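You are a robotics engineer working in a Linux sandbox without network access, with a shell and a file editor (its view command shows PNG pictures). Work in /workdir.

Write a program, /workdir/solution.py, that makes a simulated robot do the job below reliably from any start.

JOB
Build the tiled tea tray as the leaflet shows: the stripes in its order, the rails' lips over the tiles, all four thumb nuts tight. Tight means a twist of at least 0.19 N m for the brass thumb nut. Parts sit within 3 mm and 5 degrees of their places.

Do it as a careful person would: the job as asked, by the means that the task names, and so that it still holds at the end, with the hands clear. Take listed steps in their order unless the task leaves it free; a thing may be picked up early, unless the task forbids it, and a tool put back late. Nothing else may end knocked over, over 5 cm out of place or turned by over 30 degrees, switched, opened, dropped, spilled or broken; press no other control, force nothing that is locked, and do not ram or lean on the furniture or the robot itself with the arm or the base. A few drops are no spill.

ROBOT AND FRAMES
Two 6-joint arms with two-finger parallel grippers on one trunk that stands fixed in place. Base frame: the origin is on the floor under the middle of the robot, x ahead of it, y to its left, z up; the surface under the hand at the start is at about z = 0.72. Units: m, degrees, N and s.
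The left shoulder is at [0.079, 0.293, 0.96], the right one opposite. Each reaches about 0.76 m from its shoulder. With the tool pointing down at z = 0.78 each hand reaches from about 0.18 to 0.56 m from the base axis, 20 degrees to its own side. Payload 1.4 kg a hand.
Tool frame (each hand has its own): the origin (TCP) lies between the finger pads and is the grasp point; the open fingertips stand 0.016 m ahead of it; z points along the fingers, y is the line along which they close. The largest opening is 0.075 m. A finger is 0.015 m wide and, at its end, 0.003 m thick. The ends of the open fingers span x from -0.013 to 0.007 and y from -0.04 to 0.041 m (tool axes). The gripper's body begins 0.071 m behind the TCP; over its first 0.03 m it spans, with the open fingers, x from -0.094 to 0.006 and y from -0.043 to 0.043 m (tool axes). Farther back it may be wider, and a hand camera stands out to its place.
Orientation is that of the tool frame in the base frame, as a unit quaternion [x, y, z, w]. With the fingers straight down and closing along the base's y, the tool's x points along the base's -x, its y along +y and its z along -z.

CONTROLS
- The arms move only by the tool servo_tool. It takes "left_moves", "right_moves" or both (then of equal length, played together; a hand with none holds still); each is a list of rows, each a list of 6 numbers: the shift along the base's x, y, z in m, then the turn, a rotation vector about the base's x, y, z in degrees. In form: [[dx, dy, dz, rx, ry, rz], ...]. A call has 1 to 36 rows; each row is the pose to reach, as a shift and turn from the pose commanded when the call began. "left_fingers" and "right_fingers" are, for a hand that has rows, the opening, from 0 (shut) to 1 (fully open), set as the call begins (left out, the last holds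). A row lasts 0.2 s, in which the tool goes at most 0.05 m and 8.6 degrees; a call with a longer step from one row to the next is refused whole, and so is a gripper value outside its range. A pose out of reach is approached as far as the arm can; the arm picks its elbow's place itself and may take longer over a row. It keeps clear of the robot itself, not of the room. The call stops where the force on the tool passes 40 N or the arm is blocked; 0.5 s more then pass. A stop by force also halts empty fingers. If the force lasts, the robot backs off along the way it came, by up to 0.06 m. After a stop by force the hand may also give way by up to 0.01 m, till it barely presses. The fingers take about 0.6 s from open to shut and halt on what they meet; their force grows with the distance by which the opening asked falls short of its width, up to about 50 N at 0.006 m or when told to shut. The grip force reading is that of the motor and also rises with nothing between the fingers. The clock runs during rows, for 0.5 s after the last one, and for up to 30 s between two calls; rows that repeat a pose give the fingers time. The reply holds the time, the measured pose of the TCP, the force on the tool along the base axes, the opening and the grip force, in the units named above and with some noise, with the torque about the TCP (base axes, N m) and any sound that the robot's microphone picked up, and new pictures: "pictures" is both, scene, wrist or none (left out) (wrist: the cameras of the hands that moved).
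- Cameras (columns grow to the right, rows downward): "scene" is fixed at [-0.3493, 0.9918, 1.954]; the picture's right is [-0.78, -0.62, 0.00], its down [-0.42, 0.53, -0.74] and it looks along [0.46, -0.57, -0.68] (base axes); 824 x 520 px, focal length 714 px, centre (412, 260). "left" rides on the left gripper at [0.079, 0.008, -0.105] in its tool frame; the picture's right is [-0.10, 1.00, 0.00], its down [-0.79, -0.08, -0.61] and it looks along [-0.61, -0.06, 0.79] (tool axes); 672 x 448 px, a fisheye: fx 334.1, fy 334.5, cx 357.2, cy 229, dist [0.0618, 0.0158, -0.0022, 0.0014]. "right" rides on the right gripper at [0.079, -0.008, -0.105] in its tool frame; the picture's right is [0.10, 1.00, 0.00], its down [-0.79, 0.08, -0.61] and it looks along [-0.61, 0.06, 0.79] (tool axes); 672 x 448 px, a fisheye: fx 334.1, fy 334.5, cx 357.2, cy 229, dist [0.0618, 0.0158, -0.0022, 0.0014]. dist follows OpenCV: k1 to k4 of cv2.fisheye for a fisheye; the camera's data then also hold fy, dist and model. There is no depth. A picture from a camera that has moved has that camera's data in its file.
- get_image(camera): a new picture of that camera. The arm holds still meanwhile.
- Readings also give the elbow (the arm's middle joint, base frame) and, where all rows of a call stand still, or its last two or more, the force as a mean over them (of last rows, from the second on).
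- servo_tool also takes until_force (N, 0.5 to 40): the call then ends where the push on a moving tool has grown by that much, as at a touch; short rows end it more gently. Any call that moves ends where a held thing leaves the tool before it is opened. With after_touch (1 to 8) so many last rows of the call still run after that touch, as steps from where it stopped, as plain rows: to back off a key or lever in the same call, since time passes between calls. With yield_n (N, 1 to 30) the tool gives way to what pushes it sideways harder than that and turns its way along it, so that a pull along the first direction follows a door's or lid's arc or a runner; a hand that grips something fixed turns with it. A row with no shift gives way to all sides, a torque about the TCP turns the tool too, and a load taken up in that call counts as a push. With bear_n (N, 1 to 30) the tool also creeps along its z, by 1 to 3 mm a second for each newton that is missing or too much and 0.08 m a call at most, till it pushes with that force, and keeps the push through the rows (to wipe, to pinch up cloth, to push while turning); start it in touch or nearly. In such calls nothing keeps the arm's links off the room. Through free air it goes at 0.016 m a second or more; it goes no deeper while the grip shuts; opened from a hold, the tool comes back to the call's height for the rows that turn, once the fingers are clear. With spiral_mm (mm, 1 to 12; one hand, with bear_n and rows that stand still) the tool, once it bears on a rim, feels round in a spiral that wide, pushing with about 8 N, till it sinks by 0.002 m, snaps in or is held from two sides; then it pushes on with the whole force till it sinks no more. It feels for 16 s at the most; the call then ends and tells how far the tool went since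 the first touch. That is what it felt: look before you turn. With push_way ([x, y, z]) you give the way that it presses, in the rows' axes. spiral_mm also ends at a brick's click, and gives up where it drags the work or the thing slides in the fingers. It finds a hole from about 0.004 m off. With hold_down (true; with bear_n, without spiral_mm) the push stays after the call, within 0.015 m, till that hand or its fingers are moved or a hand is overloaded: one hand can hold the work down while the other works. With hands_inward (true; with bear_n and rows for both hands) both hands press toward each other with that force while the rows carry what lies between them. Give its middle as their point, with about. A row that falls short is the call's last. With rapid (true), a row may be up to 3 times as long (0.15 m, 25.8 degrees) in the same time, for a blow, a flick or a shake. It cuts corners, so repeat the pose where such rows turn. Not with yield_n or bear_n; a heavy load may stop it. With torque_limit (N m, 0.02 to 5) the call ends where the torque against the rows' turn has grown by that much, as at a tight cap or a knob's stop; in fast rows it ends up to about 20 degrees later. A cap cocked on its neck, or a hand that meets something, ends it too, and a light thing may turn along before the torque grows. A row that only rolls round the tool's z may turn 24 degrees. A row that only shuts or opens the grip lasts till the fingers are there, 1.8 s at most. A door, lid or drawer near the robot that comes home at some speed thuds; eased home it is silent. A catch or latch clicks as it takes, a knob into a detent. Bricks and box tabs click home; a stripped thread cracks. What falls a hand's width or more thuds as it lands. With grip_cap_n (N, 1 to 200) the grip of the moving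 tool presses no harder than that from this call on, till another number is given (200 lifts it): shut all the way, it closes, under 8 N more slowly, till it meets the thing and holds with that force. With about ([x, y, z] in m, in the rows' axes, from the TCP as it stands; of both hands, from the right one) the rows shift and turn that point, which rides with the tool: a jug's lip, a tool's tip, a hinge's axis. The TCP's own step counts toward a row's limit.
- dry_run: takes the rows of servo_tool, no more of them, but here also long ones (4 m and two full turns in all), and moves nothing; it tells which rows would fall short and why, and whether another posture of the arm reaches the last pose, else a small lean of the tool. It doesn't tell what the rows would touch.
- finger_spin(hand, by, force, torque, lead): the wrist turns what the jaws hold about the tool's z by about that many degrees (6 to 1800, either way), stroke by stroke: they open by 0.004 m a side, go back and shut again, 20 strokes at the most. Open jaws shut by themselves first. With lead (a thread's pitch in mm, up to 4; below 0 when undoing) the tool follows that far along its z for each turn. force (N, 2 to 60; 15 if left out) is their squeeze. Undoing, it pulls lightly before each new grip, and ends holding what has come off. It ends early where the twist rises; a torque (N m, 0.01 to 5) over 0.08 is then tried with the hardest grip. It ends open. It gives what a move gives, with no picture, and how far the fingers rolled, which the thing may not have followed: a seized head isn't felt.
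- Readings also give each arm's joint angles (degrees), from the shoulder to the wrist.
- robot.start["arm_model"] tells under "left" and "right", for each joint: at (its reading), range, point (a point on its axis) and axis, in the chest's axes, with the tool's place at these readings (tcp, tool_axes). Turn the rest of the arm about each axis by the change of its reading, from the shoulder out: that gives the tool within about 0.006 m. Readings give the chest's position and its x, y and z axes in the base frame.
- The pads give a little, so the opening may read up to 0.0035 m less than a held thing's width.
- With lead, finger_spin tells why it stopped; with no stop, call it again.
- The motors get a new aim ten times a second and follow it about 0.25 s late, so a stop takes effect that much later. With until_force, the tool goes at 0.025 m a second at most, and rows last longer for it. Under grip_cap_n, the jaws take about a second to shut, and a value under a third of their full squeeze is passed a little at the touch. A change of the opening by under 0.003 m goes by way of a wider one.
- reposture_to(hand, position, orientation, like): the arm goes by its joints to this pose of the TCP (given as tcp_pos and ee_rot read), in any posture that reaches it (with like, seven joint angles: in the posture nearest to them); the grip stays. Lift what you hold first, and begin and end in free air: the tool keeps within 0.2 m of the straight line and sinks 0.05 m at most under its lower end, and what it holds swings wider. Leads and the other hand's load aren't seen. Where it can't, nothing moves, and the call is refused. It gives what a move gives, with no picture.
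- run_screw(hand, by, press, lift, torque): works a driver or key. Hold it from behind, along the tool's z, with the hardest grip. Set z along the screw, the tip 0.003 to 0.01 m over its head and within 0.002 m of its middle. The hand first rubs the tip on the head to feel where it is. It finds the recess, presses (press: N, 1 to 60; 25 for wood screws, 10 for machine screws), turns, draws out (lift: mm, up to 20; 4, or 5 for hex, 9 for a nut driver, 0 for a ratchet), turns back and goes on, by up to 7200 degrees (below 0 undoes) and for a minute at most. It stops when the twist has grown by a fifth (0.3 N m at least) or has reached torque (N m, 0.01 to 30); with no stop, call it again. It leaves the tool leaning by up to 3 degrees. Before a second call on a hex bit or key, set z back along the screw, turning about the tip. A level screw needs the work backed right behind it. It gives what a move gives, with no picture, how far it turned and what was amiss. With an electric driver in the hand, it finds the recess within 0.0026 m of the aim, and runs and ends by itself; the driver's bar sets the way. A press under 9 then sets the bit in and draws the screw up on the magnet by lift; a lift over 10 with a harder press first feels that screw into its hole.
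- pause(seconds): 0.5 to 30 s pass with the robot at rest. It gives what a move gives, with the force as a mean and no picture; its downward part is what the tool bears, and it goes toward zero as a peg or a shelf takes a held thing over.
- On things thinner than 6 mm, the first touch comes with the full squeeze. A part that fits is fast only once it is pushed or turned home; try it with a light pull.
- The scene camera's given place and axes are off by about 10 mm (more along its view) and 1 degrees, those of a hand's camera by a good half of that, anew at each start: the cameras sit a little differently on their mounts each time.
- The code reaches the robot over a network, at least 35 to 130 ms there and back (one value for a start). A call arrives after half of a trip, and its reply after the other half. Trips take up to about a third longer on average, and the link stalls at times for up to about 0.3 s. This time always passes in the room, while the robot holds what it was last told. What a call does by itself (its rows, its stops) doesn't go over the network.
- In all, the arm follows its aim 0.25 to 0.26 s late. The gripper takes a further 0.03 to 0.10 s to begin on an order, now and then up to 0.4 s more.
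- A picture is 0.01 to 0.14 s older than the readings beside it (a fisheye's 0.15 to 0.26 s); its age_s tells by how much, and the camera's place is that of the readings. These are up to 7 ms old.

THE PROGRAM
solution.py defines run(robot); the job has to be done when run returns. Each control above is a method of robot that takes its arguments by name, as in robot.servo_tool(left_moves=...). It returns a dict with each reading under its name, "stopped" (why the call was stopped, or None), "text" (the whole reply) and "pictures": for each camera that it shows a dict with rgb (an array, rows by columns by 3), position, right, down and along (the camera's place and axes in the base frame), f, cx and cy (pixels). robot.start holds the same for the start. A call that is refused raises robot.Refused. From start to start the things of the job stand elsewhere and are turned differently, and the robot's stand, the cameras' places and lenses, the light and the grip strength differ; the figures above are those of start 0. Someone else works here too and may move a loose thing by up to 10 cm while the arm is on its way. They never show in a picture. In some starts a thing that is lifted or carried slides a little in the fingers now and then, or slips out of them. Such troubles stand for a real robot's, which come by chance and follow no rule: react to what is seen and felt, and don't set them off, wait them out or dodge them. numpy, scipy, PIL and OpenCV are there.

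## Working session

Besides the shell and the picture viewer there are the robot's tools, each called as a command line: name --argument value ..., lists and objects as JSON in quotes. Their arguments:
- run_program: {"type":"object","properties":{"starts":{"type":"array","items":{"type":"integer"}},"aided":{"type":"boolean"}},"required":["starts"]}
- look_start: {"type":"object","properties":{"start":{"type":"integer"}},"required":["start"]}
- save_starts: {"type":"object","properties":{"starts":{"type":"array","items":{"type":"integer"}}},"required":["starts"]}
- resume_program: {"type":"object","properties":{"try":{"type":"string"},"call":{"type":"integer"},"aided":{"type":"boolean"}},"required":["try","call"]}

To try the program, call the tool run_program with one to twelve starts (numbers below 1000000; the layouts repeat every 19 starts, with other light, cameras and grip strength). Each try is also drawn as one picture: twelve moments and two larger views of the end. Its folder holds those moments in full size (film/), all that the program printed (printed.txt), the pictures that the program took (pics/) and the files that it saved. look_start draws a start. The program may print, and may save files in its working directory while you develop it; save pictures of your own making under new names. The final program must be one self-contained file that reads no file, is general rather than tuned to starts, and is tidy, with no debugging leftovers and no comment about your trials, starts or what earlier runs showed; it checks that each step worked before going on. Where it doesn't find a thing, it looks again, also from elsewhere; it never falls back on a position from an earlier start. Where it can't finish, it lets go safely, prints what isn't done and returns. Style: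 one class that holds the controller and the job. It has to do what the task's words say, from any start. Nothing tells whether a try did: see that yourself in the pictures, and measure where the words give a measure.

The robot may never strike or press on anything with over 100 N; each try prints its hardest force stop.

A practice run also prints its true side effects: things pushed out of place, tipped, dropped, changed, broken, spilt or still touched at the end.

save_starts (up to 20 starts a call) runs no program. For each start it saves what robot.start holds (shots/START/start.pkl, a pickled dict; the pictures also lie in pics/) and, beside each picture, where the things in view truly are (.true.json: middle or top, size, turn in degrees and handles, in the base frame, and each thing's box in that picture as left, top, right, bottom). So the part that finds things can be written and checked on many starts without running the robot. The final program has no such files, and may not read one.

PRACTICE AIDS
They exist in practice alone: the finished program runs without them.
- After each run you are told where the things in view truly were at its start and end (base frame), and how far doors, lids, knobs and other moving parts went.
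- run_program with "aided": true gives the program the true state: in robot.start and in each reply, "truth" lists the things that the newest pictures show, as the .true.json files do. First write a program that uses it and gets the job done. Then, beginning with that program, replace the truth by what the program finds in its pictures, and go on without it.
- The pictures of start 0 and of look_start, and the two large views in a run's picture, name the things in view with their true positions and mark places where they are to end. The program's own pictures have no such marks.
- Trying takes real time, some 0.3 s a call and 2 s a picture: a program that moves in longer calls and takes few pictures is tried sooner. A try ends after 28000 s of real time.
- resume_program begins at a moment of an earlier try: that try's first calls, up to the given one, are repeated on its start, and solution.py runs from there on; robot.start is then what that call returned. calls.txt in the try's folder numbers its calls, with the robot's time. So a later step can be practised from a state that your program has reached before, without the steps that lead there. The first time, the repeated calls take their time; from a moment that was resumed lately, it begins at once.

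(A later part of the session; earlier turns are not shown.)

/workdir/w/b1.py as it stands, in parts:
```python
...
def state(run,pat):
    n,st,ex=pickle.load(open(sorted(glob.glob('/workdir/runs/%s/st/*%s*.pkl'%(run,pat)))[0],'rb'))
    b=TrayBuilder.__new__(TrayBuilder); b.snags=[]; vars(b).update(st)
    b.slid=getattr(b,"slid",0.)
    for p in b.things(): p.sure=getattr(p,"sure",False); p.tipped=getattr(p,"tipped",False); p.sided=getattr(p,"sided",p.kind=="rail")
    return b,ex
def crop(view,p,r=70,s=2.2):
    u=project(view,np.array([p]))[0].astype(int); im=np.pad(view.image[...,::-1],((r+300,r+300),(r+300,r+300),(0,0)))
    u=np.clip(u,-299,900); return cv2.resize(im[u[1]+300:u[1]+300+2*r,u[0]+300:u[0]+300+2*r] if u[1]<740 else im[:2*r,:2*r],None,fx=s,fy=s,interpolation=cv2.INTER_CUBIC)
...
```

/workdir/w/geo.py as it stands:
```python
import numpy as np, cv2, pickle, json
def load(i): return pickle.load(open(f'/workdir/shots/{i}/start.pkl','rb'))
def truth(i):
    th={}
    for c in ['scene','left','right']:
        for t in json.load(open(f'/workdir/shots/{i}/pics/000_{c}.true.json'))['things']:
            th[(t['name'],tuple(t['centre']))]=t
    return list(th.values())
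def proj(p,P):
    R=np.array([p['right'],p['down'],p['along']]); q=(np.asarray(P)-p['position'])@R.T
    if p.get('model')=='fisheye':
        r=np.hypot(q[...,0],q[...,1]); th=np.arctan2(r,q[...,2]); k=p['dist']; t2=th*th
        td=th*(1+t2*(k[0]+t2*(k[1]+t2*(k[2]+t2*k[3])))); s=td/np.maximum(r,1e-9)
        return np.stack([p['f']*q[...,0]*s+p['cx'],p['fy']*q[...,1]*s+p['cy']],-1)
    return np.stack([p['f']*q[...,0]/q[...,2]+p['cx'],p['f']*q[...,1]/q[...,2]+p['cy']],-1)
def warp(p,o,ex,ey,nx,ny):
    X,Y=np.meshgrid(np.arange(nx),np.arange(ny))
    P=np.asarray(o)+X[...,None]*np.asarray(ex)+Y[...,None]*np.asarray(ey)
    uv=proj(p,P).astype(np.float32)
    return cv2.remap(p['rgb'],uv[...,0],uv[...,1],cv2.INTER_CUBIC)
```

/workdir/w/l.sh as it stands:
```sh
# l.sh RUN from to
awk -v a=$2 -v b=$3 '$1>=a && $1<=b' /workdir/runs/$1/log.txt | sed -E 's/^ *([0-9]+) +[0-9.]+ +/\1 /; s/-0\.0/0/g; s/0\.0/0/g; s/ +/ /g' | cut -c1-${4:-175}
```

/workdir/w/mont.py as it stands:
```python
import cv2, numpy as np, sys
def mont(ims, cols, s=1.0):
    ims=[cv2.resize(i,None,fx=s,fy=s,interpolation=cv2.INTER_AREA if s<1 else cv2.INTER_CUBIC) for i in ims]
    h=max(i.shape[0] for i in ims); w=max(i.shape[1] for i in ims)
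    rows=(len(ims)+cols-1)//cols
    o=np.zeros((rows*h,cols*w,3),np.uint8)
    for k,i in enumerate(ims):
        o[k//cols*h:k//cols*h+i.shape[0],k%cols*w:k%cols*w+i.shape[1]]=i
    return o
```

```bash
cd /workdir; bash w/l.sh 020_start141 410 440 210; cat w/b1.py w/lib.py w/c8.py
```

```text
410 . l [383.3 242.5 805.0 15.0] lag [-1.2 0.3 -1.3 0 0.1 0.1] F [1.6 -0.1 -2.1] Mz 02 G 0 gap 33.7 PIC 
410 look [-1.1 -1.1 0.6 0.1 0 -0.1] fix [0 -1.2 0.8 0 0.3 -0.1] share 0.75
410 NUT 0.82 [-0.1 -0.1 0.3]
410 STEP 19 nut 2
411 . l [343.8 -77.2 770.9 -119.8] lag [-0.7 0.2 0.9 0.1 0 0.1] F [-1.6 0.4 0.5] Mz 01 G 0 gap 36.6 PIC 
411 look [-0.4 -0.2 -1.2 0.1 -0.1 0] fix [-0.4 -0.2 -1.2 0.1 -0.1 0] share 0.50 focus 0.66 [352.1 -69.8 720 0.5] tilt 00
411 PLAN nut [352.1 -69.8 720 0.5] left cost 0.48 off -2.23 rot [0 -8.0 0] spot None
412 . l [344.3 -76.9 745.5 -119.8] lag [-0.7 -0.2 0.4 0.3 -0.1 0.1] F [-1.4 1.3 1.5] Mz 03 G 0 gap 36.6 
413 . l [344.2 -77.0 745.5 -119.8] lag [-0.8 -0.3 0.4 0.3 -0.1 0.1] F [-0.2 0.3 0.8] Mz 01 G 51 gap 24.7 
413 gripped nut gap 24.70 of 25.60
414 . l [343.1 -76.8 758.4 -119.9] lag [-1.3 0 -2.1 0 0.1 -0.1] F [1.0 -1.6 -1.4] Mz 04 G 51 gap 24.7 
415 . l [553.0 241.3 810.1 0.4] lag [0.5 -1.1 0.1 -0.2 0 -0.1] F [-0.6 -0.1 1.3] Mz 05 G 51 gap 24.7 PIC 
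415 look [1.7 0.7 -0.4 -0.2 0.4 0] fix [1.7 0.7 -0.4 -0.2 0.4 0] share 0.69 held 0.56 [0.9 1.8 21.8] [-4.2 6.8 59.9]
416 . l [551.0 245.2 793.8 0.6] lag [0.5 -1.6 -2.2 -0.2 0.3 0.1] F [5.5 -1.9 0.3] Mz 00 G 52 gap 24.7 PIC 
416 firm [-0.8 -2.4 -0.3 0 0.1 -0.2] fix [0.8 -1.8 -0.7 -0.2 0.5 -0.3] share 0.71 held 0.58 [0.8 1.8 21.8] [-4.2 6.7 59.9]
417 . l [550.8 245.2 787.4 0.7] lag [-0.6 -4.0 -0.4 -0.7 0.6 0] F [-1.0 -1.0 0.8] Mz 06 G 51 gap 24.7 PIC 
417 firm [0.5 -0.5 0.3 -0.1 0 0] fix [1.2 -2.3 -0.4 -0.2 0.5 -0.3] share 0.70 held 0.60 [1.1 1.8 21.8] [-3.9 7.2 59.9]
417 NUT reference -4.65 [-4.0 2.7 -4.7 0.9 -0.2 -0.1]
418 . l [550.9 246.5 794.3 1.0] lag [0.1 -3.4 -1.7 -0.7 0.4 0.1] F [0.5 -1.8 -0.6] Mz 05 G 51 gap 24.8 
419 . l [551.2 243.8 794.0 1.0] lag [0.4 -1.0 0.5 -0.4 0.3 -0.2] F [4.9 -0.8 1.9] Mz 03 G 51 gap 24.8 PIC 
419 firm [0.2 2.6 -0.2 0.1 0 0.1] fix [1.5 0.3 -0.5 -0.2 0.4 -0.1] share 0.72 held 0.60 [0.8 1.6 21.7] [-4.2 6.7 59.9]
419 line_up [1.1 -1.1 0.4 0.3 0.6 -0.1]
420 . l [551.0 243.4 794.0 1.0] lag [0.5 0.1 0.8 -0.3 -0.1 -0.1] F [6.6 0.1 2.8] Mz 00 G 51 gap 24.8 PIC 
420 firm [0.1 0.1 0.1 -0.1 0 0.1] fix [1.6 0.5 -0.5 -0.2 0.5 -0.1] share 0.69 held 0.59 [0.8 1.6 21.7] [-4.2 6.7 59.9]
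420 line_up [1.1 -1.1 0.5 -0.3 0.3 0.2]
421 . l [551.0 242.5 793.9 0.9] lag [0.7 0.5 1.1 -0.1 0.2 0] F [-4.9 0.7 0.7] Mz 02 G 51 gap 24.8 PIC 
421 firm [0.3 0.4 0.1 0 0 0] fix [1.9 0.9 -0.3 -0.2 0.5 -0.1] share 0.70 held 0.62 [0.8 1.7 21.8] [-4.2 6.7 59.9]
421 line_up [0.7 -1.1 0.4 0.1 -0.2 0.1]
422 . l [550.8 242.1 793.7 0.8] lag [1.0 1.0 1.2 0.2 0.1 -0.1] F [4.5 0 2.5] Mz 01 G 51 gap 24.8 PIC 
422 firm [0.1 0.2 0.1 0 0 0] fix [2.0 1.0 -0.3 -0.2 0.4 0] share 0.69 held 0.59 [0.8 1.6 21.6] [-4.2 6.6 59.9]
422 line_up [0.6 -0.9 0.5 -0.2 -0.2 0]
423 . l [550 241.6 785.3 0.8] lag [-0.4 0.4 4.1 0.1 0.2 0] F [5.0 -0.2 6.8] Mz 01 G 51 gap 24.8 PIC 
423 firm [0.1 -0.5 0.4 -0.1 0 0] fix [2.1 0.5 0.2 -0.3 0.5 -0.1] share 0.69 held 0.63 [0.9 1.7 21.7] [-4.2 6.6 59.9]
423 PECK nut aim [0 -0.1 0.4] at [-0.1 0.1 -3.6 0.1 -0.1 0.3] ends [-3.6] [ True]
424 . l [550.2 242.0 786.2 0.9] lag [-0.2 0.8 5.0 0 0.1 0.1] F [4.5 -0.3 0.9] Mz 01 G 0 gap 36.5 
424 STROKE left 15 17
425 . l [549.4 242.5 807.2 -5.5] lag [1.4 0.4 0.8 0.2 0.1 0.5] F [-0.4 -0.8 0.1] Mz 01 G 0 gap 36.5 PIC 
425 look [0.1 -0.3 -0.4 0.1 0 -0.1] fix [2.3 0.3 -0.3 -0.2 0.5 -0.1] share 0.65
425 NUT 0.10 [0 0 11.5]
425 TROUBLE a nut has left its stud
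426 . l [549.5 242.9 807.1 -5.8] lag [1.5 0.8 0.7 0.3 0.1 0.1] F [0.6 0.9 0.9] Mz 05 G 0 gap 44.7 
427 . l [549.8 243.2 820 -5.8] lag [0.3 0.2 -1.8 0 0.1 0] F [-0.1 -0.4 -0.9] Mz 01 G 0 gap 44.7 
428 . l [535.1 244.1 841.2 -35.7] lag [-0.2 0.1 -0.6 0.3 0.4 0.3] F [3.3 -0.2 -0.6] Mz 00 G 35 gap 0.1 PIC 
428 look [1.5 1.2 -0.4 -0.1 0.4 0.1] fix [1.5 1.2 -0.4 -0.1 0.4 0.1] share 0.61
429 . l [542.6 225.3 843.4 23.7] lag [0.5 -1.2 1.0 -0.3 -0.1 -0.3] F [-4.2 0.8 -0.5] Mz 03 G 34 gap 0.1 PIC 
429 look [-0.1 -0.3 0.2 -0.1 -0.1 -0.2] fix [1.5 0.9 -0.2 -0.2 0.3 -0.1] share 0.64
429 nut [(0.47, 0, 760), (0.37, 58, 769), (0.37, 34, 765), (0.35, 47, 766), (0.34, 121, 778)]
429 nut [(08, 89, 733), (07, 58, 767), (07, 54, 766), (06, 180, 773), (06, 42, 765)]
429 nut [(06, 0, 740), (05, 0, 759), (03, 78, 770), (03, 0, 730), (01, 111, 747)]
429 nut [(07, 74, 799), (05, 103, 775), (05, 80, 771), (05, 0, 720), (04, 86, 771)]
429 nut [(06, 0, 720), (05, 106, 775), (05, 81, 771), (05, 0, 759), (04, 98, 734)]
429 nut [(0.13, 85, 746), (0.12, 86, 746), (0.11, 0, 733), (0.1, 60, 742), (09, 83, 744)]
429 nut [(06, 0, 740), (06, 0, 730), (02, 67, 750), (01, 180, 754), (01, 64, 739)]
429 nut [(09, 75, 731), (06, 0, 720), (05, 98, 773), (04, 105, 775), (04, 68, 768)]
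429 nut [(0.24, 64, 798), (0.24, 57, 796), (0.2, 75, 799), (0.18, 88, 801), (0.14, 77, 798)]
429 scan [554.4 251.8 720] found nut [487.9 250.7 797.6 -10.2] 0.68 missing []
430 . l [489.6 258.7 834.9 30.1] lag [0.3 -0.2 0.6 0.1 -0.2 0.1] F [0.4 0.6 1.8] Mz 00 G 0 gap 36.6 PIC 
430 look [1.3 0.6 -1.3 0.1 -0.2 0.1] fix [2.9 1.5 -1.3 -0.1 0.1 0] share 0.67 focus 0.10 [486.5 251.9 797.4 -8.6] tilt 63.31
430 TROUBLE the nut is not where it was
431 . l [490 259.1 835.1 30.3] lag [0.7 0.2 0.8 0 0.2 0.2] F [-3.7 -1.7 1.2] Mz 03 G 0 gap 45.1 
432 . l [490 259.1 835.1 30.3] lag [0 0 0 0 0 0] F [-3.3 -0.7 1.1] Mz 00 G 0 gap 45.1 
433 . l [467.5 245.4 841.0 -36.6] lag [0 0 -0.8 0.1 0.6 0.1] F [3.5 -0.5 0.4] Mz 01 G 40 gap 0 PIC 
433 look [1.3 0.1 0.9 0.1 0.2 -0.1] fix [1.3 0.1 0.9 0.1 0.2 -0.1] share 0.65
434 . l [475.0 229.1 841.8 23.1] lag [0.5 0.2 0.9 -0.4 0.1 -0.2] F [0.4 1.1 0.5] Mz 01 G 39 gap 0 PIC 
434 look [-0.3 -0.5 0.3 0.1 0.1 0.1] fix [1.0 -0.4 1.2 0.2 0.3 0] share 0.77
434 nut [(0.28, 52, 727), (0.23, 56, 728), (0.2, 0, 720), (0.16, 56, 727), (09, 55, 727)]
434 scan [486.5 251.9 720] found missing [('nut', None)]
435 . l [262.5 479.3 945.0 41.6] lag [-0.8 0.2 -0.5 0.2 0.1 0.1] F [1.2 1.4 0.8] Mz 03 G 39 gap 0 
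436 . r [373.9 -222.8 844.3 -16.4] lag [0.1 -0.4 -0.5 0 0.4 -0.2] F [-2.7 -0.1 -0.3] Mz 00 G 36 gap 0.1 PIC 
436 look [0.1 -0.1 -0.1 0.2 0 0.1] fix [0.1 -0.1 -0.1 0.2 0 0.1] share 0.82
437 . r [368.6 -245.3 843.5 42.9] lag [1.9 -0.1 -1.4 -0.2 0.2 -0.3] F [0.3 0 -1.2] Mz 02 G 36 gap 0.1 PIC 
437 look [-0.8 0.3 0 -0.1 -0.1 -0.1] fix [-0.6 0.2 -0.2 0 -0.1 0] share 0.82
437 nut [(0.15, 70, 731), (0.13, 95, 734), (0.1, 85, 733), (07, 72, 730), (06, 0, 720)]
437 nut [(0.1, 121, 758), (0.1, 59, 748), (07, 0, 740), (01, 180, 754), (0, 56, 748)]
437 nut [(0.13, 58, 747), (0.1, 49, 746), (09, 46, 746), (09, 0, 740), (08, 0, 747)]
437 nut [(03, 0, 740), (01, 32, 744), (0, 180, 754), (0, 93, 753), (0, 57, 749)]
437 scan [399.1 -233.6 720] found missing [('nut', None)]
438 . r [252.5 -477.7 948.0 -39.6] lag [0.8 2.4 -1.8 0 0.1 -0.2] F [-1.7 0.8 -0.6] Mz 00 G 36 gap 0.1 
439 . l [512.7 68.0 844.8 -56.1] lag [1.8 -0.7 1.3 0.1 0 0.2] F [-5.5 1.6 0] Mz 04 G 40 gap 0 PIC 
439 look [0.1 -0.2 0.2 0.1 0 0] fix [0.1 -0.2 0.2 0.1 0 0] share 0.73
440 . l [505.1 54.4 843.7 3.6] lag [1.0 -0.7 0.2 -0.3 0 -0.3] F [-4.7 3.6 0.2] Mz 02 G 39 gap 0 PIC 
440 look [-0.1 0.2 -0.2 -0.1 0 0] fix [0 0 0 0 0 0] share None
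440 nut [(0.13, 65, 730), (0.13, 63, 729), (0.11, 0, 720), (0.1, 64, 729), (09, 112, 737)]
440 nut [(06, 0, 720), (05, 115, 738), (02, 53, 727), (01, 105, 736), (0, 75, 731)]
440 nut [(08, 32, 723), (07, 118, 738), (05, 0, 720), (04, 51, 727), (03, 62, 729)]
440 nut [(0.18, 38, 732), (0.16, 0, 720), (0.11, 133, 739), (0.11, 37, 724), (0.1, 180, 734)]
440 nut [(09, 39, 723), (08, 0, 720), (05, 0, 728), (04, 180, 734), (03, 180, 742)]
440 nut [(0.12, 53, 728), (0.11, 0, 720), (07, 53, 726), (06, 136, 739), (05, 180, 734)]
440 scan [675.6 0.6 720] found missing [('nut', None)]
from lib import *
def state(run,pat):
    n,st,ex=pickle.load(open(sorted(glob.glob('/workdir/runs/%s/st/*%s*.pkl'%(run,pat)))[0],'rb'))
    b=TrayBuilder.__new__(TrayBuilder); b.snags=[]; vars(b).update(st)
    b.slid=getattr(b,"slid",0.)
    for p in b.things(): p.sure=getattr(p,"sure",False); p.tipped=getattr(p,"tipped",False); p.sided=getattr(p,"sided",p.kind=="rail")
    return b,ex
def crop(view,p,r=70,s=2.2):
    u=project(view,np.array([p]))[0].astype(int); im=np.pad(view.image[...,::-1],((r+300,r+300),(r+300,r+300),(0,0)))
    u=np.clip(u,-299,900); return cv2.resize(im[u[1]+300:u[1]+300+2*r,u[0]+300:u[0]+300+2*r] if u[1]<740 else im[:2*r,:2*r],None,fx=s,fy=s,interpolation=cv2.INTER_CUBIC)
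if __name__=='__main__':
    rows=[]
    for run,pats,p in (('015_start97',('0162_scan','0177_scan'),(.614,.097,.725)),('015_start95',('step9',),(.662,.246,.725))):
        ims=[]
        if run.endswith('97'):
            for pat in pats:
                b,(views,place)=state(run,pat); ims+=[crop(v,p,110,1.4) for v in views]
        else:
            b,(sightings,shots)=state(run,'shots')
            views=best_views([b.develop(s) for s in sightings+shots],np.array(p),4); ims=[crop(v,p,110,1.4) for v in views]
        rows.append(np.hstack((ims+[0*ims[0]]*4)[:4]))
    cv2.imwrite('/workdir/w/a.png',np.vstack(rows))
import sys,glob,pickle,json,time,os
sys.path.insert(0,'/workdir/w')
_src=''.join(open(_f).read() for _f in sorted(glob.glob('/workdir/src/[a-z]_*.py'))); open('/tmp/all%d.py'%os.getuid(),'w').write(_src)
exec(compile(_src,'/tmp/all%d.py'%os.getuid(),'exec'))
from mont import mont
from geo import load, truth
np.set_printoptions(suppress=True,precision=2,linewidth=190)
def show_rgb(view,gain=150):
    return (255*np.clip(balanced(view,view.image)[...,::-1]*np.array([.72,1,1.18])*gain/255,0,1)**.75).astype(np.uint8)
def draw(view,parts,scale=1,others=(),gain=150,mask=True):
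    im=show_rgb(view,gain)
    if mask:
        cs,_=cv2.findContours(view.clear,cv2.RETR_LIST,cv2.CHAIN_APPROX_NONE); cv2.drawContours(im,cs,-1,(255,120,0),1)
    im=cv2.resize(im,None,fx=scale,fy=scale,interpolation=cv2.INTER_CUBIC)
    for p in parts:
        e=measure(view,p,[q for q in (*parts,*others) if q is not p],3)
        if e is None: continue
        w,_=agreement(e,1.3)
        for u,k in zip(project(view,e.points),w):
            cv2.circle(im,tuple(np.round(((u+.5)*scale-.5)*16).astype(int).tolist()),int(14+5*scale),(0,255,0) if k>.35 else (0,0,255),-1,cv2.LINE_AA,4)
    return im
def plan_rgb(plan,gain=150):
    c=plan.colour; g=c[...,0]; b=(c[...,2]+g)  # log channels
    M=np.array([[0, 1, 0], [1, -1.7, 0.7], [0, -1, 1]])
    rgb=np.exp(c@np.linalg.inv(M).T)*plan.seen[...,None]
    return np.ascontiguousarray((255*np.clip(rgb[...,::-1]*np.array([.72,1,1.18])*gain/255,0,1)**.75).astype(np.uint8).transpose(1,0,2)[::-1])
def tpose(t):
    "true pose of a truth entry as a part"
    n=t['name']; c=t['centre']; a=t['yaw']*DEG; z=t['foot_top_z'][0]
    if 'board' in n: return make_part('board',pose=flat_pose(c[0],c[1],z,a))
    if 'tile' in n: return make_part('tile',n.split()[1],flat_pose(c[0],c[1],c[2]-.005,a+np.pi/2))
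    if 'rail' in n: return make_part('rail',pose=flat_pose(c[0],c[1],z,a)@rigid((0,-.0025,0)))
    if 'bar' in n: return make_part('bar',pose=flat_pose(c[0],c[1],z,a+np.pi/2))
def rundir(r): return r if '/' in r else '/workdir/runs/'+r
def replies(r,want=None):
    "call number -> (name, args, reply); pictures decoded only for the wanted calls"
    out={}; f=open(rundir(r)+'/replies.pkl','rb')
    while True:
        try: n,name,k,rep=pickle.load(f)
        except (EOFError,pickle.UnpicklingError): break
        if want is not None and n not in want: rep['pictures']={}
        for p in rep['pictures'].values(): p['rgb']=cv2.imdecode(p['rgb'],1)
        out[n]=(name,k,rep)
    return out
def state(path):
    n,st,extra=pickle.load(open(path,'rb'))
    b=TrayBuilder.__new__(TrayBuilder); vars(b).update(st); _S.calls=n
    return b,extra
def states(r,name): return sorted(glob.glob(rundir(r)+'/st/*_%s.pkl'%name))
S=_S
"python c8.py glob... : repeats the search's analysis on saved scans"
from v import *
from b1 import state
import lib,time
def scan(run,pat):
    self,(views,place)=state(run,pat)
    line=[l for l in open('/workdir/runs/%s/log.txt'%run) if re.match(r' *%d +[0-9.]+ scan'%int(pat[:4]),l)]
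    m=re.search(r'found (.*)missing',line[0]) if line else None
    names=re.findall(r'(tile-[a-z]+|rail|bar|nut)',m.group(1)) if m else []
    if names:
        self.parts=self.parts[:len(self.parts)-sum(1 for n,p in zip(names[::-1],self.parts[::-1]) if name_of(p).startswith(n))]
    t=time.time(); guesses=[]
    if not views or not self.missing(): return
    for origin, half, height, tipped in ((self.board.pose, (0.21, 0.14), 0.03, False),(rigid(place), (0.24, 0.24), 0.014, False),(rigid(place), (0.2, 0.2), 0.028, True)):
        plan = plan_view(views, origin, half, TABLE + height)
        guesses += guess_places(plan, self.missing(), self.things(), tipped) if plan.seen.mean() > 0.2 else []
    found=find_parts(views,guesses,self.missing(),self.things(),self.mats)
    print(run,pat[:4],[n[1] or n[0] for n in self.missing()],[(name_of(p),where(p.pose).round().tolist(),round(float(p.merit),2)) for p in found],'| was',m.group(1)[:60] if m else '','%.1fs'%(time.time()-t),flush=True)
import re
if __name__=='__main__':
    S.log=bool(os.environ.get('LOG'))
    for g in sys.argv[1:]:
        run,_,n=g.partition(':')
        for f in sorted(glob.glob('/workdir/runs/%s/st/*scan.pkl'%run)):
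            if os.path.basename(f).startswith(n): scan(f.split('/')[3],os.path.basename(f)[:9])
```

```bash
cd /workdir; cat src/g_handling.py
```

```text
    # ------------------------------------------------------------ looking

    def others(self, *parts):
        """Everything that the hand could meet, apart from those parts."""
        held = [arm.held for arm in self.arms.values()]
        return without(self.things() + self.mats + self.clutter + self.snags, *parts, *held)

    def over_board(self, pose, margin=0.0):
        return (np.abs(apply(inverse(self.board.pose), pose[:3, 3])[:2]) < self.board.size[:2] / 2 + margin).all()

    def look(self, arm, reply=None, focus=None, at_board=None, firm=False):
        """Corrects the tool's pose on a picture, and measures the held part and the parts nearby.
        The focus is a part that may lie a few millimetres off; its merit is noted.  A firm look
        keeps close to the last one that wasn't, as it must where the hand's load hides much."""
        reply = reply or self.move(arm, rest=2, picture=True)
        old = self.tool(arm)  #dbg
        arm.fix = arm.sure_fix if firm else np.eye(4)
        view, tool = self.view_of(arm, reply), self.tool(arm)
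        if arm.held:
            self.fit_held(arm, view)
            mask_part(view, arm.held)
        if at_board is None:
            at_board = firm or self.over_board(focus.pose if focus else tool, 0.01)
        pivot = np.r_[tool[:2, 3], TABLE + 0.02]
        around = [thing for thing in without(self.things(), arm.held)
                  if norm(thing.pose[:3, 3] - pivot) < 0.2 + thing.size[0] / 2 + (thing is self.board)]
        near = [thing for thing in around if self.over_board(thing.pose) == at_board]
        anchors = [thing for thing in near if thing.play < 0.5 or not at_board]
        freedom = freedom_of(1, 1, 0.4, 0.12, 0.12, 0.15) if firm else freedom_of(2, 2, 1.2, 0.3, 0.3, 0.4)
        camera = movable(view, freedom, pivot)
        share = register(view, anchors, around, freedom, pivot, 8 if firm else 12)
        if firm and share is not None and share < 0.42:
            dbg('firm look fails', share)  #dbg
            return self.look(arm, at_board=True)
        if at_board and not firm and share is not None:
            self.follow_board(view, camera[3], share, anchors, around, pivot)
        if focus:
            focus.merit = fit_loose([view], focus, self.others(focus), without(around, focus), 2.0, 12)
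            settle_part(focus, self.others(focus))
        unsure = [part for part in near if part.play > 0]
        free = [movable(part, part_freedom(part)) for part in unsure]
        polish([view], near, [camera, *free], without(around, *near), (2.0, 1.3, 1.0))
        for part, _, _, before in free:
            if part is not focus and (part.play < 0.5 or clearness([view], part, without(around, part)) < 0.5):
                part.pose = before
        arm.fix = view.pose @ inverse(true_tool(arm.foot, arm.errors, arm.read) @ arm.mount)
        arm.sure_fix = arm.sure_fix if firm else arm.fix
        if arm.held:
            arm.held.pose = self.tool(arm) @ arm.grip
        dbg_look(self, arm, view, old, focus, around, share, firm)  #dbg
        return view

    def follow_board(self, view, expected, share, anchors, around, pivot):
        """A view that is farther from its expected pose than the arm errs means that the board has slid."""
        random = np.random.default_rng(0)
        for _ in range(8):
            if share < 0.54:
                start = nudged(expected, freedom_of(5, 5, 2, 0.5, 0.5, 1) @ random.normal(size=6), pivot)
                wide = Record(**dict(vars(view), pose=start))
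                register(wide, anchors, around, freedom_of(6, 6, 2, 0.5, 0.5, 2), pivot, 30)
                better = register(wide, anchors, around, freedom_of(2, 2, 2, 0.6, 0.6, 0.6), pivot, 6) or 0.0
                dbg('wide register', share, better)  #dbg
                if better > max(share + 0.08, 0.45):
                    view.pose, share = wide.pose, better
        if share < 0.38:
            self.lost = self.board
            raise RuntimeError('the board is not where it was')
        step = difference(expected, view.pose, pivot) * (1, 1, 0, 0, 0, 1)
        if share > 0.5 and (norm(step[:2]) > 0.004 or abs(step[5]) > DEG):
            dbg('board slid', mmdeg(step))  #dbg
            slide = nudged(np.eye(4), 0.8 * step, pivot)
            view.pose = slide @ view.pose
            self.shift_board(slide)

    def shift_board(self, motion):
        """Notes that the board has moved, with all that lies on it."""
        for thing in [thing for thing in self.things() if self.over_board(thing.pose)]:
            thing.pose = motion @ thing.pose

    def fit_held(self, arm, view):
        """Measures how the held part sits in the fingers: as it was gripped, or else as it has slid."""
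        part, tool = arm.held, self.tool(arm)
        pivot, turns, tries = apply(tool, (0, 0, TIP - 0.003)), part.kind != 'nut', []
        for grip, slide, swing, reach in ((arm.first_grip, 1.2, 1.0, 9), (arm.grip, 5.0, 5.0, 24)):
            part.pose = tool @ grip
            shift_to_edges([view], part, [], freedom_of(slide, 0.3, 0.4 * slide, 0, swing, 0.4 * turns, axes=part.pose), reach, pivot)
            freedom = freedom_of(1.2, 0.3, 0.5, 0.2, 0.8, 0.4 * turns, axes=part.pose)
            polish([view], [part], [movable(part, freedom, pivot)])
            tries.append((clearness([view], part, []) - 0.08 * len(tries), part.pose))
            if tries[0][0] > 0.65:
                break
        part.merit, part.pose = max(tries, key=lambda attempt: attempt[0])
        arm.grip = inverse(tool) @ part.pose

    # ------------------------------------------------------------ planning

    def strain(self, arm, part, pose, grips, play=None):
        """What each grip costs the arm on the part at that pose (infinite where it can't be had), and
        the best turn of the part for it.  With a play, the open hand must also stay clear of things."""
        turns = symmetries(part)
        tools = pose @ turns[:, None] @ grips
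        room = np.minimum(self.room(arm, tools), self.room(arm, raised(tools, HOVER)) + 3 * DEG)
        roll = self.postures(arm, tools)[0][..., 5]
        costs = np.maximum(1 - room / (12 * DEG), 0) * 2 + (roll / 2) ** 2 + (self.stretch(arm, tools) / (8 * DEG)) ** 2
        costs[room < 1.5 * DEG] = np.inf
        if play:
            turn, grip = np.nonzero(np.isfinite(costs))
            costs[turn, grip] += np.where(grips_clear(part, pose @ turns[turn], grips[grip], play, self.others(part)), 0, np.inf)
        return costs.min(0), turns[costs.argmin(0)]

    def carries(self, arm, part, start, goal, grips, careful=True):
        """The cheapest way for the arm to take the part from one pose to another, or None."""
        costs, turns = self.strain(arm, part, start, grips.poses, careful * PLAY)
        good = np.flatnonzero(np.isfinite(costs))
        if not len(good):
            return None
        more, last = self.strain(arm, part, goal, grips.ends[good], careful * PLAY / 2)
        total = grips.costs[good] + costs[good] + more
        best = total.argmin()
        if np.isinf(total[best]):
            return None
        return Record(arm=arm, cost=total[best], turn=turns[good[best]], last=last[best],
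                      grip=grips.poses[good[best]], hold=grips.holds[good[best]])

    def cheapest(self, part, start, goal, grips, careful=True):
        plans = [self.carries(arm, part, start, goal, grips, careful) for arm in self.workers]
        return min(filter(None, plans), key=lambda plan: plan.cost, default=None)

    def staging_spots(self, part):
        """Level poses on the board where the part may be put down for a new grip."""
        things, spots = self.others(part), []
        yaws = (0,) if part.kind == 'nut' else np.arange(0, 2 * np.pi / len(symmetries(part)), 15 * DEG)
        for u, v, yaw in itertools.product(np.arange(-0.1, 0.11, 0.025), (-0.035, 0, 0.035), yaws):
            spot = level_spot(part, *apply(self.board.pose, (u, v, 0))[:2], yaw_of(self.board.pose) + yaw, things)
            if spot is not None and spot[2, 3] < TABLE + FLOOR + TILE_HEIGHT + 0.002:
                spots.append(spot)
        return spots

    def plan_carry(self, part, goal):
        """The next carry on the part's way to the goal: there at once, or to a spot for a new grip.
        A tipped part is rolled there so far that it will fall on its underside."""
        grips = grips_on(part)
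        square = some_grips(grips, grips.square)
        if part.kind == 'tile':
            square.ends = np.array([dip(pose) @ pose for pose in square.poses])
        direct = None if leans(part) or part.tipped else self.cheapest(part, part.pose, goal, square)
        if direct:
            direct.spot = None
            if direct.cost < 4.5:
                return direct
        costs = np.min([self.strain(arm, part, part.pose, grips.poses, PLAY)[0] for arm in self.workers], 0) + grips.costs
        order = np.argsort(costs)[:min(np.isfinite(costs).sum(), 80)]
        if not len(order):
            return None
        first, routes = some_grips(grips, order), []
        roll = raised(about(0, 55 * DEG), 0.003 + 0.4 * part.size[1]) if part.tipped else np.eye(4)
        for spot in self.staging_spots(part):
            legs = [self.cheapest(part, part.pose, spot @ roll, first, False), self.cheapest(part, spot, goal, square, False)]
            if all(legs):
                routes.append((legs[0].cost + legs[1].cost + 6 * norm((spot - self.board.pose)[:2, 3]), spot))
        for cost, spot in sorted(routes, key=lambda route: route[0])[:20]:
            if direct and direct.cost < cost + 2.5:
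                break
            plan = self.cheapest(part, part.pose, spot @ roll, first)
            if plan and self.cheapest(part, spot, goal, square):
                plan.spot = spot @ roll
                return plan
        return direct

    # ------------------------------------------------------------ picking and putting

    def hover(self, part, plan):
        """Brings the open hand over the part and measures it.  Tells whether the plan still holds."""
        before, goal = part.pose, raised(part.pose @ plan.turn @ plan.grip, HOVER)
        self.look(plan.arm, self.travel(plan.arm, goal, gap=opening(part, plan.grip), rest=3, picture=True), part)
        if part.merit < 0.35:
            self.lost = part
            raise RuntimeError(f'the {part.kind} is not where it was')
        step, pose = difference(part.pose, before), raised(part.pose @ plan.turn, MM)
        clear = grips_clear(part, pose[None], plan.grip[None], PLAY - MM / 2, self.others(part))[0]
        return clear and norm(step[:3]) < 0.007 and norm(step[3:]) < 8 * DEG

    def descend(self, arm, grasp, depth):
        """Lowers the open hand to the grasp.  Tells whether it gets deep enough: the fingers may
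        come to rest on the ground a little early, but not on the top of anything."""
        self.move(arm, raised(grasp, 0.012), grasp, pace=0.4, rest=2)
        for index in range(3):
            step = difference(grasp, self.tool(arm))
            resting = difference(arm.read, arm.command)[2] > 0.0035 and arm.force[2] > 6
            if resting or norm(step[:2]) < 0.0015 and abs(step[2]) < 0.0006:
                break
            self.correct(arm, grasp)
        return depth + difference(grasp, self.tool(arm))[2] > 0.0015

    def pick(self, part, plan):
        """Grips the part below the hand as planned, and lifts it clear."""
        arm, width, grasp = plan.arm, grip_width(part), part.pose @ plan.turn @ plan.grip
        tips = apply(grasp, [(0, way * arm.gap / 2, TIP) for way in (-1, 1)])
        along = apply(inverse(part.pose), tips)[:, 0].mean()
        top = apply(part.pose, (along, 0, part.size[2] / 2))[2] + part.size[2] / 2
        if not self.descend(arm, grasp, top - tips[:, 2].mean()):
            self.lost = part
            self.snags += [block('snag', rigid(tip), [box(0.003, 0.003, 0, 0.004)]) for tip in tips]
            raise RuntimeError(f'something beside the {part.kind} is in the way of the fingers')
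        self.move(arm, gap=0, rest=3)
        dbg('gripped', name_of(part), 'gap', arm.gap / MM, 'of', width / MM)  #dbg
        if not width - 0.004 < arm.gap < width + 0.012:
            self.lost = part
            raise RuntimeError(f'the fingers missed the {part.kind}')
        planned = inverse(plan.turn @ plan.grip)
        slip = difference(inverse(self.tool(arm)) @ part.pose, planned) * (1, 0, 1, 0, 1, 0)
        arm.first_grip = nudged(inverse(plan.turn @ plan.hold), slip)
        arm.held, arm.grip, arm.picked_at = part, arm.first_grip, self.tool(arm)
        part.place, part.play, part.sure, self.snags = None, 1.5, True, []
        self.move(arm, raised(self.tool(arm), 0.015), pace=0.25)

    def offer(self, arm, place, height=0.0):
        """The tool's pose that holds the part so high over a place on the board."""
        return raised(self.board.pose @ place @ inverse(arm.grip), height)

    def miss(self, part, place, height=0.0):
        """How far a part is from so high over its place: shifts and turns along its own axes."""
        return difference(inverse(raised(self.board.pose @ place, height)) @ part.pose, np.eye(4))

    def bring(self, arm, place, height):
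        """Carries the held part to so high over the place, and looks."""
        self.look(arm, self.travel(arm, self.offer(arm, place, height), rest=3, picture=True), at_board=True)
        if arm.held.merit < 0.25:
            raise RuntimeError(f'the {arm.held.kind} sits askew in the fingers')

    def hold_at(self, arm, place, height, pace=0.3):
        """Takes the held part a short way, to so high over the place, and looks."""
        self.look(arm, self.move(arm, self.offer(arm, place, height), pace=pace, rest=3, picture=True), firm=True)

    def line_up(self, arm, place, height, tolerances, tries=6):
        """Brings the held part from nearly to just so high over the place.  Tells whether it comes
        within about the tolerances (mm along, across and up)."""
        lever = arm.held.size[0] / 2 * (arm.held.kind != 'nut')
        for index in range(tries + 1):
            off = np.abs(self.miss(arm.held, place, height))
            dbg('line_up', mmdeg(self.miss(arm.held, place, height)))  #dbg
            if (off[:3] + lever * np.array([0, 0.7 * off[5], 0.5 * off[4]]) < np.multiply(tolerances, MM + index * MM / 7)).all():
                return True
            if index == tries or index > 1 and norm(difference(arm.read, arm.command)[:2]) > 0.009:
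                return False
            self.look(arm, self.correct(arm, self.offer(arm, place, height), picture=True), firm=True)

    def release(self, arm, place, play=PLAY, rise=HOVER):
        """Lets go over the place, lifts the hand and measures where the part has come to lie."""
        part, arm.held = arm.held, None
        self.move(arm, gap=grip_width(part) + 2 * play, rest=2)
        part.pose = flat_pose(*part.pose[:2, 3], TABLE + place[2, 3], yaw_of(part.pose))
        here = self.tool(arm)
        reply = self.move(arm, raised(here, 0.008), self.lifted(arm, here, here[2, 3] + rise), pace=0.5, rest=3, picture=True)
        self.look(arm, reply, part, at_board=True)

    def stage(self, arm, place):
        """Lays the held part down on the board; it is let go a little higher if its pose is in doubt."""
        self.look(arm, self.travel(arm, self.offer(arm, place, 0.018), rest=3, picture=True), at_board=True)
        doubt = arm.held.kind == 'nut' or arm.held.merit < 0.3 or self.room(arm, self.offer(arm, place)) < 0
        if doubt:
            arm.grip = arm.first_grip
        self.move(arm, self.offer(arm, place, 0.003 if doubt else 0.0005), pace=0.2, rest=2, may_stop=True)
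        self.release(arm, place)

    def tip_over(self, arm, pose):
        """Lets go of the held part in that rolled pose, and draws the fingers out from under it."""
        part, goal = arm.held, pose @ inverse(arm.grip)
        self.travel(arm, raised(goal, 0.012), rest=3)
        self.move(arm, goal, pace=0.2, rest=2, may_stop=True)
        arm.held, back = None, goal @ rigid((0, 0, -0.022))
        self.move(arm, gap=grip_width(part) + 0.006, rest=2)
        self.move(arm, back, raised(back, HOVER), pace=0.3)

    def advance(self, part, place, height):
        """One step toward holding the part so high over its place on the board.  If it is the last,
        returns the arm and the place, turned as the part will lie."""
        plan = self.plan_carry(part, raised(self.board.pose @ place, height))
        if plan is None:
            self.make_reachable(part)
        elif self.hover(part, plan):
            dbg_plan(part, plan)  #dbg
            turn = plan.last @ inverse(plan.turn)
            self.pick(part, plan)
            if plan.spot is None:
                return plan.arm, place @ turn
            if part.tipped:
                self.tip_over(plan.arm, plan.spot @ turn)
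            else:
                self.stage(plan.arm, inverse(self.board.pose) @ plan.spot @ turn)
            if part.tipped or part.kind == 'nut' and part.merit < 0.68:
                self.find_again(part)
        return None

    def make_reachable(self, part):
        """Rakes a part that no hand can grip, or else takes a nearer neighbour out of the way."""
        if self.rake(part):
            return
        around = apply(part.pose, footprint(part, 0.035))
        neighbours = [other for other in self.parts if other.place is None and other.kind == part.kind
                      and self.remoteness(other) < self.remoteness(part) and ground_height(around, [other]).max() > TABLE]
        if not neighbours:
            self.lost = part
            raise RuntimeError(f'the {part.kind} is out of reach')
        other = neighbours[0]
        plan = self.cheapest(other, other.pose, raised(other.pose, HOVER), some_grips(grips_on(other), slice(None)))
        if plan is None:
            self.make_reachable(other)
        elif self.hover(other, plan):
            self.pick(other, plan)
            self.put_aside(plan.arm)

    def fetch(self, name, place, height=0.0):
        """Gets a part of that kind and colour into a hand, as advance() tells it."""
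        for _ in range(14):
            holding = self.advance(self.choose(*name), place, height)
            if holding:
                return holding
        raise RuntimeError(f'no grip on the {name[0]} serves')

    # ------------------------------------------------------------ pushing

    def ease(self, part, pose, grips):
        """How far from its limits an arm stays in the best grip that it has room for on the part there."""
        poses = np.repeat(pose @ symmetries(part), len(grips), 0)
        grips = np.tile(grips, (len(symmetries(part)), 1, 1))
        room = np.max([self.room(arm, poses @ grips) for arm in self.workers
                       if arm is self.nearest_arm(pose) or self.distance(arm, pose) < 0.7], 0)
        best = np.argsort(-room)[:min(100, (room > 0).sum())]
        return room[best[grips_clear(part, poses[best], grips[best], PLAY, self.others(part))]].max(initial=0.0)

    def rake(self, part):
        """Makes the first of up to three pushes after which the part can be gripped, if there are such."""
        grips, things = grips_on(part).poses, self.others(part)
        offsets = np.abs(grips @ (0, 0, TIP, 1))[:, 0]
        grips = grips[offsets > offsets.max() - 0.012]
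        best, needed = None, min(self.ease(part, part.pose, grips), 5 * DEG) - DEG
        for levels in ([(0.3, 0.6, 1)], [(0.5, 1)] * 2, [(1,), (1,), (0.5, 1)]):
            routes = [[]]
            for shares in levels:
                routes = [route + [push] for route in routes
                          for push in pushes_on(part, route[-1].pose if route else part.pose, things, shares)
                          if route or self.plan_push(part, *push.stroke)]
            rated = [(min(self.ease(part, route[-1].pose, grips), 14 * DEG)
                      - sum(2 * DEG + 0.3 * push.stroke[2] for push in route), route) for route in routes]
            for merit, route in sorted(rated, key=lambda pair: -pair[0]):
                if merit > needed and all(self.plan_push(part, *push.stroke) for push in route[1:]):
                    best, needed = route, merit
            if best and needed > 4 * DEG:
                break
        if best:
            dbg('RAKE', name_of(part), where(part.pose), 'merit', needed / DEG, *[where(push.pose) for push in best])  #dbg
            self.push(part, *best[0].stroke)
            part.pose = best[0].pose
            self.find_again(part)
        return bool(best)

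    def plan_push(self, part, point, way, distance, tip_height):
        """The cheapest arm and tool pose with which to push the part from that point, or None."""
        poses, costs = push_poses(part, point, way, tip_height)
        path = [rigid(way * along + UP * up) for along, up in ((-PLAY, 0), (distance, 0), (distance / 2, 0), (-PLAY, 0.016))]
        plans = []
        for arm in self.workers:
            room = np.min([self.room(arm, shift @ poses) for shift in path], 0)
            total = np.where(room > DEG, costs + 2 * np.maximum(1 - room / (12 * DEG), 0), np.inf)
            good = np.argsort(total)[:min(40, np.isfinite(total).sum())]
            for shift in path[:3]:
                good = good[hand_clear(shift @ poses[good], 0.0, self.others(part))]
            plans += [Record(arm=arm, pose=poses[index], cost=total[index]) for index in good[:1]]
        return min(plans, key=lambda plan: plan.cost, default=None)

    def push(self, part, point, way, distance, tip_height, tries=3):
        """Pushes a part with the shut fingers, harder with each try and without bearing down on it.
        The point is on its upper edge.  Returns how far the fingers have pushed."""
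        plan = self.plan_push(part, point, way, distance, tip_height)
        if plan is None:
            raise RuntimeError(f'the fingers can not get at the {part.kind}')
        arm, seen = plan.arm, part.pose
        dbg('PUSH', name_of(part), arm.side, point * 1000, way, distance / MM, 'cost', plan.cost)  #dbg

        def at(along, up=0.0):
            moved = (apply(part.pose @ inverse(seen), point) - point) * (1, 1, 0)
            return rigid(moved + way * along + UP * up) @ plan.pose

        reply = self.travel(arm, at(-PLAY, 0.016), gap=0, rest=3, picture=True)
        self.look(arm, reply, part if part.play > 0.5 else None, self.over_board(part.pose, 0.01))
        if 0 < part.merit < 0.2 and part.place is None:
            self.lost = part
            raise RuntimeError(f'the {part.kind} is not where it was')
        self.move(arm, at(-PLAY), pace=0.25, rest=2)
        self.correct(arm, at(-PLAY))
        self.move(arm, at(distance), pace=0.15, rest=2)
        for index in range(tries + 1):
            pushed = difference(self.tool(arm), at(0))[:3] @ way
            if index == tries or pushed > distance - MM or norm(arm.force) > MOST_PUSH:
                break
            self.correct(arm, at(distance, max(arm.force[2] - 3, 0) / STIFFNESS))
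        self.move(arm, at(pushed - 0.004), at(pushed - 0.006, 0.016), pace=0.3)
        return pushed
```

```bash
cd /workdir/w; cat > d1.py <<'E'
from b1 import *
b,(views,place)=state('020_start141','0429_scan')
p=np.array([.5544,.2518,.765])
ims=[crop(v,p,70,3.2) for v in views]
b2,(v2,_)=state('020_start141','0434_scan')
ims2=[crop(v,p,70,3.2) for v in v2]
cv2.imwrite('a.png',np.vstack([np.hstack(ims),np.hstack(ims2)]))
E
OMP_NUM_THREADS=1 python d1.py; cat ../src/b_kit.py
```

```text
# ---------------------------------------------------------------- the kit
# A part's frame has its origin in the middle of its underside, x along its length and z up.
# Colours are log brightness, pink against green and blue against yellow, relative to the table's wood.

COLOURS = {'walnut': (-0.75, 0.17, -0.02), 'mat': (-0.62, -0.24, 0.11), 'brass': (-0.5, -0.43, -0.9),
           'white': (0.33, 0.04, 0.20), 'beige': (0.08, 0.01, -0.05), 'grey': (-0.02, 0.05, 0.26),
           'black': (-1.05, 0.06, 0.20)}
WIDTHS = {'white': 0.030, 'beige': 0.030, 'grey': 0.016, 'black': 0.016}
STRIPES = ('white', 'grey', 'white', 'black', 'beige', 'black',
           'white', 'grey', 'beige', 'grey', 'white', 'black')  # the leaflet's, left to right
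KIT = [('tile', colour) for colour in STRIPES] + [('rail', None)] * 2 + [('bar', None)] * 2 + [('nut', None)] * 4
TILE_LENGTH, TILE_HEIGHT = 0.140, 0.010
POCKET, FLOOR, FRAME_TOP = 0.282, 0.010, 0.013
STUD_U, STUD_V, STUD_TOP, STUD_RADIUS = 0.153, 0.0825, 0.052, 0.0025
STUDS = [(u * STUD_U, v * STUD_V) for u in (-1, 1) for v in (-1, 1)]
RAIL_HEIGHT, BAR_HEIGHT = 0.014, 0.012
NUT_RADIUS, NUT_HEIGHT, NUT_RIM, NUT_BOSS = 0.0128, 0.014, 0.009, 0.007  # the boss, below the rim, by its radius
NUT_MIDDLE = NUT_HEIGHT - NUT_RIM / 2
MAT_HEIGHT = 0.008
HOLES = {'rail': (-STUD_U, STUD_U), 'bar': (-STUD_V, STUD_V), 'nut': (0.0,)}
CATCH = {'rail': 0.0018, 'bar': 0.0023, 'nut': 0.0013}  # how far off a hole still finds a stud's pointed tip


def polygon(corners, z, drop, colour, group=0):
    """Samples along a face's outline, given anticlockwise, with a wall of that drop below it.

    A row is: point (3), outward normal (3), drop, colour (3), group.  Sides along x are in
    the given group, sides along y in the next; negative groups are faint edges."""
    corners, rows = np.array(corners, float), []
    for a, b, wall in zip(corners, np.roll(corners, -1, 0), np.broadcast_to(drop, len(corners))):
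        length, way = norm(b - a), unit(b - a)
        if length > 0.008:
            for s in np.linspace(0.0025, length - 0.0025, int(max(5, length / 0.008))):
                rows.append([*(a + s * way), z, way[1], -way[0], 0, wall, *COLOURS[colour],
                             group + (abs(way[1]) > 0.7)])
    return np.array(rows)


def rectangle(half_x, half_y, y=0.0):
    return [(-half_x, y - half_y), (half_x, y - half_y), (half_x, y + half_y), (-half_x, y + half_y)]


def circle(x, y, z, radius, drop, colour, group, count=10):
    """Samples on a rim, as polygon() gives them; a negative radius makes it a hole."""
    return np.array([[x + radius * np.cos(a), y + radius * np.sin(a), z, np.cos(a), np.sin(a), 0,
                      drop, *COLOURS[colour], group] for a in np.arange(count) * 2 * np.pi / count])


NUT_UNDERSIDE = np.vstack([circle(0, 0, NUT_HEIGHT - NUT_RIM, NUT_RADIUS, -NUT_RIM, 'brass', 0, 24),
                           circle(0, 0, 0, -0.0029, 0, 'brass', 1, 8)])


def box(half_x, half_y, low, high, x=0.0, y=0.0):
    return [(x - half_x, y - half_y, low), (x + half_x, y + half_y, high)]


def make_part(kind, colour=None, pose=None, tipped=False):
    """A part of the kit, with its outline (for seeing) and its boxes (for hiding and touching).
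    A tile or bar that is tipped lies on its side, with its top toward y.  A part's play is by how
    many mm its pose may be off; its merit is how clearly it was last seen."""
    if kind == 'tile':
        size = (TILE_LENGTH, TILE_HEIGHT, WIDTHS[colour]) if tipped else (TILE_LENGTH, WIDTHS[colour], TILE_HEIGHT)
        outline = [polygon(rectangle(size[0] / 2, size[1] / 2), size[2], size[2], colour)]
        boxes = [box(size[0] / 2, size[1] / 2, 0, size[2])]
    elif kind == 'rail':
        size, end, lip, side = (0.330, 0.023, RAIL_HEIGHT), 0.165, 0.141, 0.0115
        corners = [(-end, -side), (end, -side), (end, side), (lip, side), (lip, side + 0.005),
                   (-lip, side + 0.005), (-lip, side), (-end, side)]
        drops = np.where(np.arange(8) == 4, 0.006, RAIL_HEIGHT)
        outline = [polygon(corners, RAIL_HEIGHT, drops, 'walnut')]
        outline += [circle(x, 0, RAIL_HEIGHT, -0.00355, 0, 'walnut', 2) for x in (-STUD_U, STUD_U)]
        boxes = [box(end, side, 0, RAIL_HEIGHT), box(lip, 0.0025, 0.008, RAIL_HEIGHT, y=side + 0.0025)]
    elif kind == 'bar' and tipped:
        size = (0.188, BAR_HEIGHT, 0.023)
        outline = [polygon(rectangle(0.094, BAR_HEIGHT / 2), 0.023, 0.023, 'walnut'),
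                   polygon(rectangle(0.028, 0.003, y=0.029), 0.0125, 0, 'brass', 2)]
        boxes = [box(0.094, BAR_HEIGHT / 2, 0, 0.023), box(0.04, 0.013, 0.008, 0.0125, y=0.019)]
    elif kind == 'bar':
        size = (0.188, 0.023, BAR_HEIGHT)
        outline = [polygon(rectangle(0.094, 0.0115), BAR_HEIGHT, BAR_HEIGHT, 'walnut')]
        outline += [circle(x, 0, BAR_HEIGHT, -0.0039, 0, 'walnut', 2) for x in (-STUD_V, STUD_V)]
        boxes = [box(0.094, 0.0115, 0, BAR_HEIGHT), box(0.045, 0.004, 0.033, 0.041)]
        boxes += [box(0.004, 0.004, BAR_HEIGHT, 0.041, x=x) for x in (-0.042, 0.042)]
    elif kind == 'nut':
        size = (2 * NUT_RADIUS, 2 * NUT_RADIUS, NUT_HEIGHT)
        outline = [circle(0, 0, NUT_HEIGHT, NUT_RADIUS, NUT_RIM, 'brass', 0, 24),
                   circle(0, 0, NUT_HEIGHT, -0.0029, 0, 'brass', 1, 8)]
        boxes = [box(x * NUT_RADIUS, y * NUT_RADIUS, NUT_HEIGHT - NUT_RIM, NUT_HEIGHT)
                 for x, y in ((0.9, 0.42), (0.42, 0.9), (0.7, 0.7))] + [box(0.005, 0.005, 0, NUT_HEIGHT)]
    else:
        size = (0.330, 0.188, FRAME_TOP)
        outline = [polygon(rectangle(0.165, 0.094), FRAME_TOP, FRAME_TOP, 'walnut'),
                   polygon(rectangle(0.035, 0.009, y=-0.056), FLOOR + 0.0002, 0, 'white', 2),
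                   polygon(rectangle(0.141, 0.071)[::-1], FRAME_TOP, FRAME_TOP - FLOOR, 'walnut', -2)]
        outline += [circle(x, y, STUD_TOP, STUD_RADIUS, 0, 'brass', -1, 12) for x, y in STUDS]
        boxes = [box(0.165, 0.094, 0, FLOOR)]
        boxes += [box(0.165, 0.0115, 0, FRAME_TOP, y=y) for y in (-STUD_V, STUD_V)]
        boxes += [box(0.012, 0.094, 0, FRAME_TOP, x=x) for x in (-STUD_U, STUD_U)]
        boxes += [box(STUD_RADIUS, STUD_RADIUS, FLOOR, STUD_TOP, x, y) for x, y in STUDS]
    return Record(kind=kind, colour=colour, size=np.array(size), outline=np.vstack(outline),
                  boxes=np.array(boxes), pose=pose, tipped=tipped, place=None, merit=0.0, sure=False,
                  play=0.0 if kind == 'board' else 1.5, sided=kind == 'rail' or kind == 'bar' and tipped)


def stripe_place(index):
    """A tile's pose on the board; the pocket's slack is shared between the gaps and the two ends."""
    widths = [WIDTHS[colour] for colour in STRIPES]
    u = sum(widths[:index]) + widths[index] / 2 - sum(widths) / 2 + (index - 5.5) * 0.35 * MM
    return flat_pose(u, 0, FLOOR, np.pi / 2)
```

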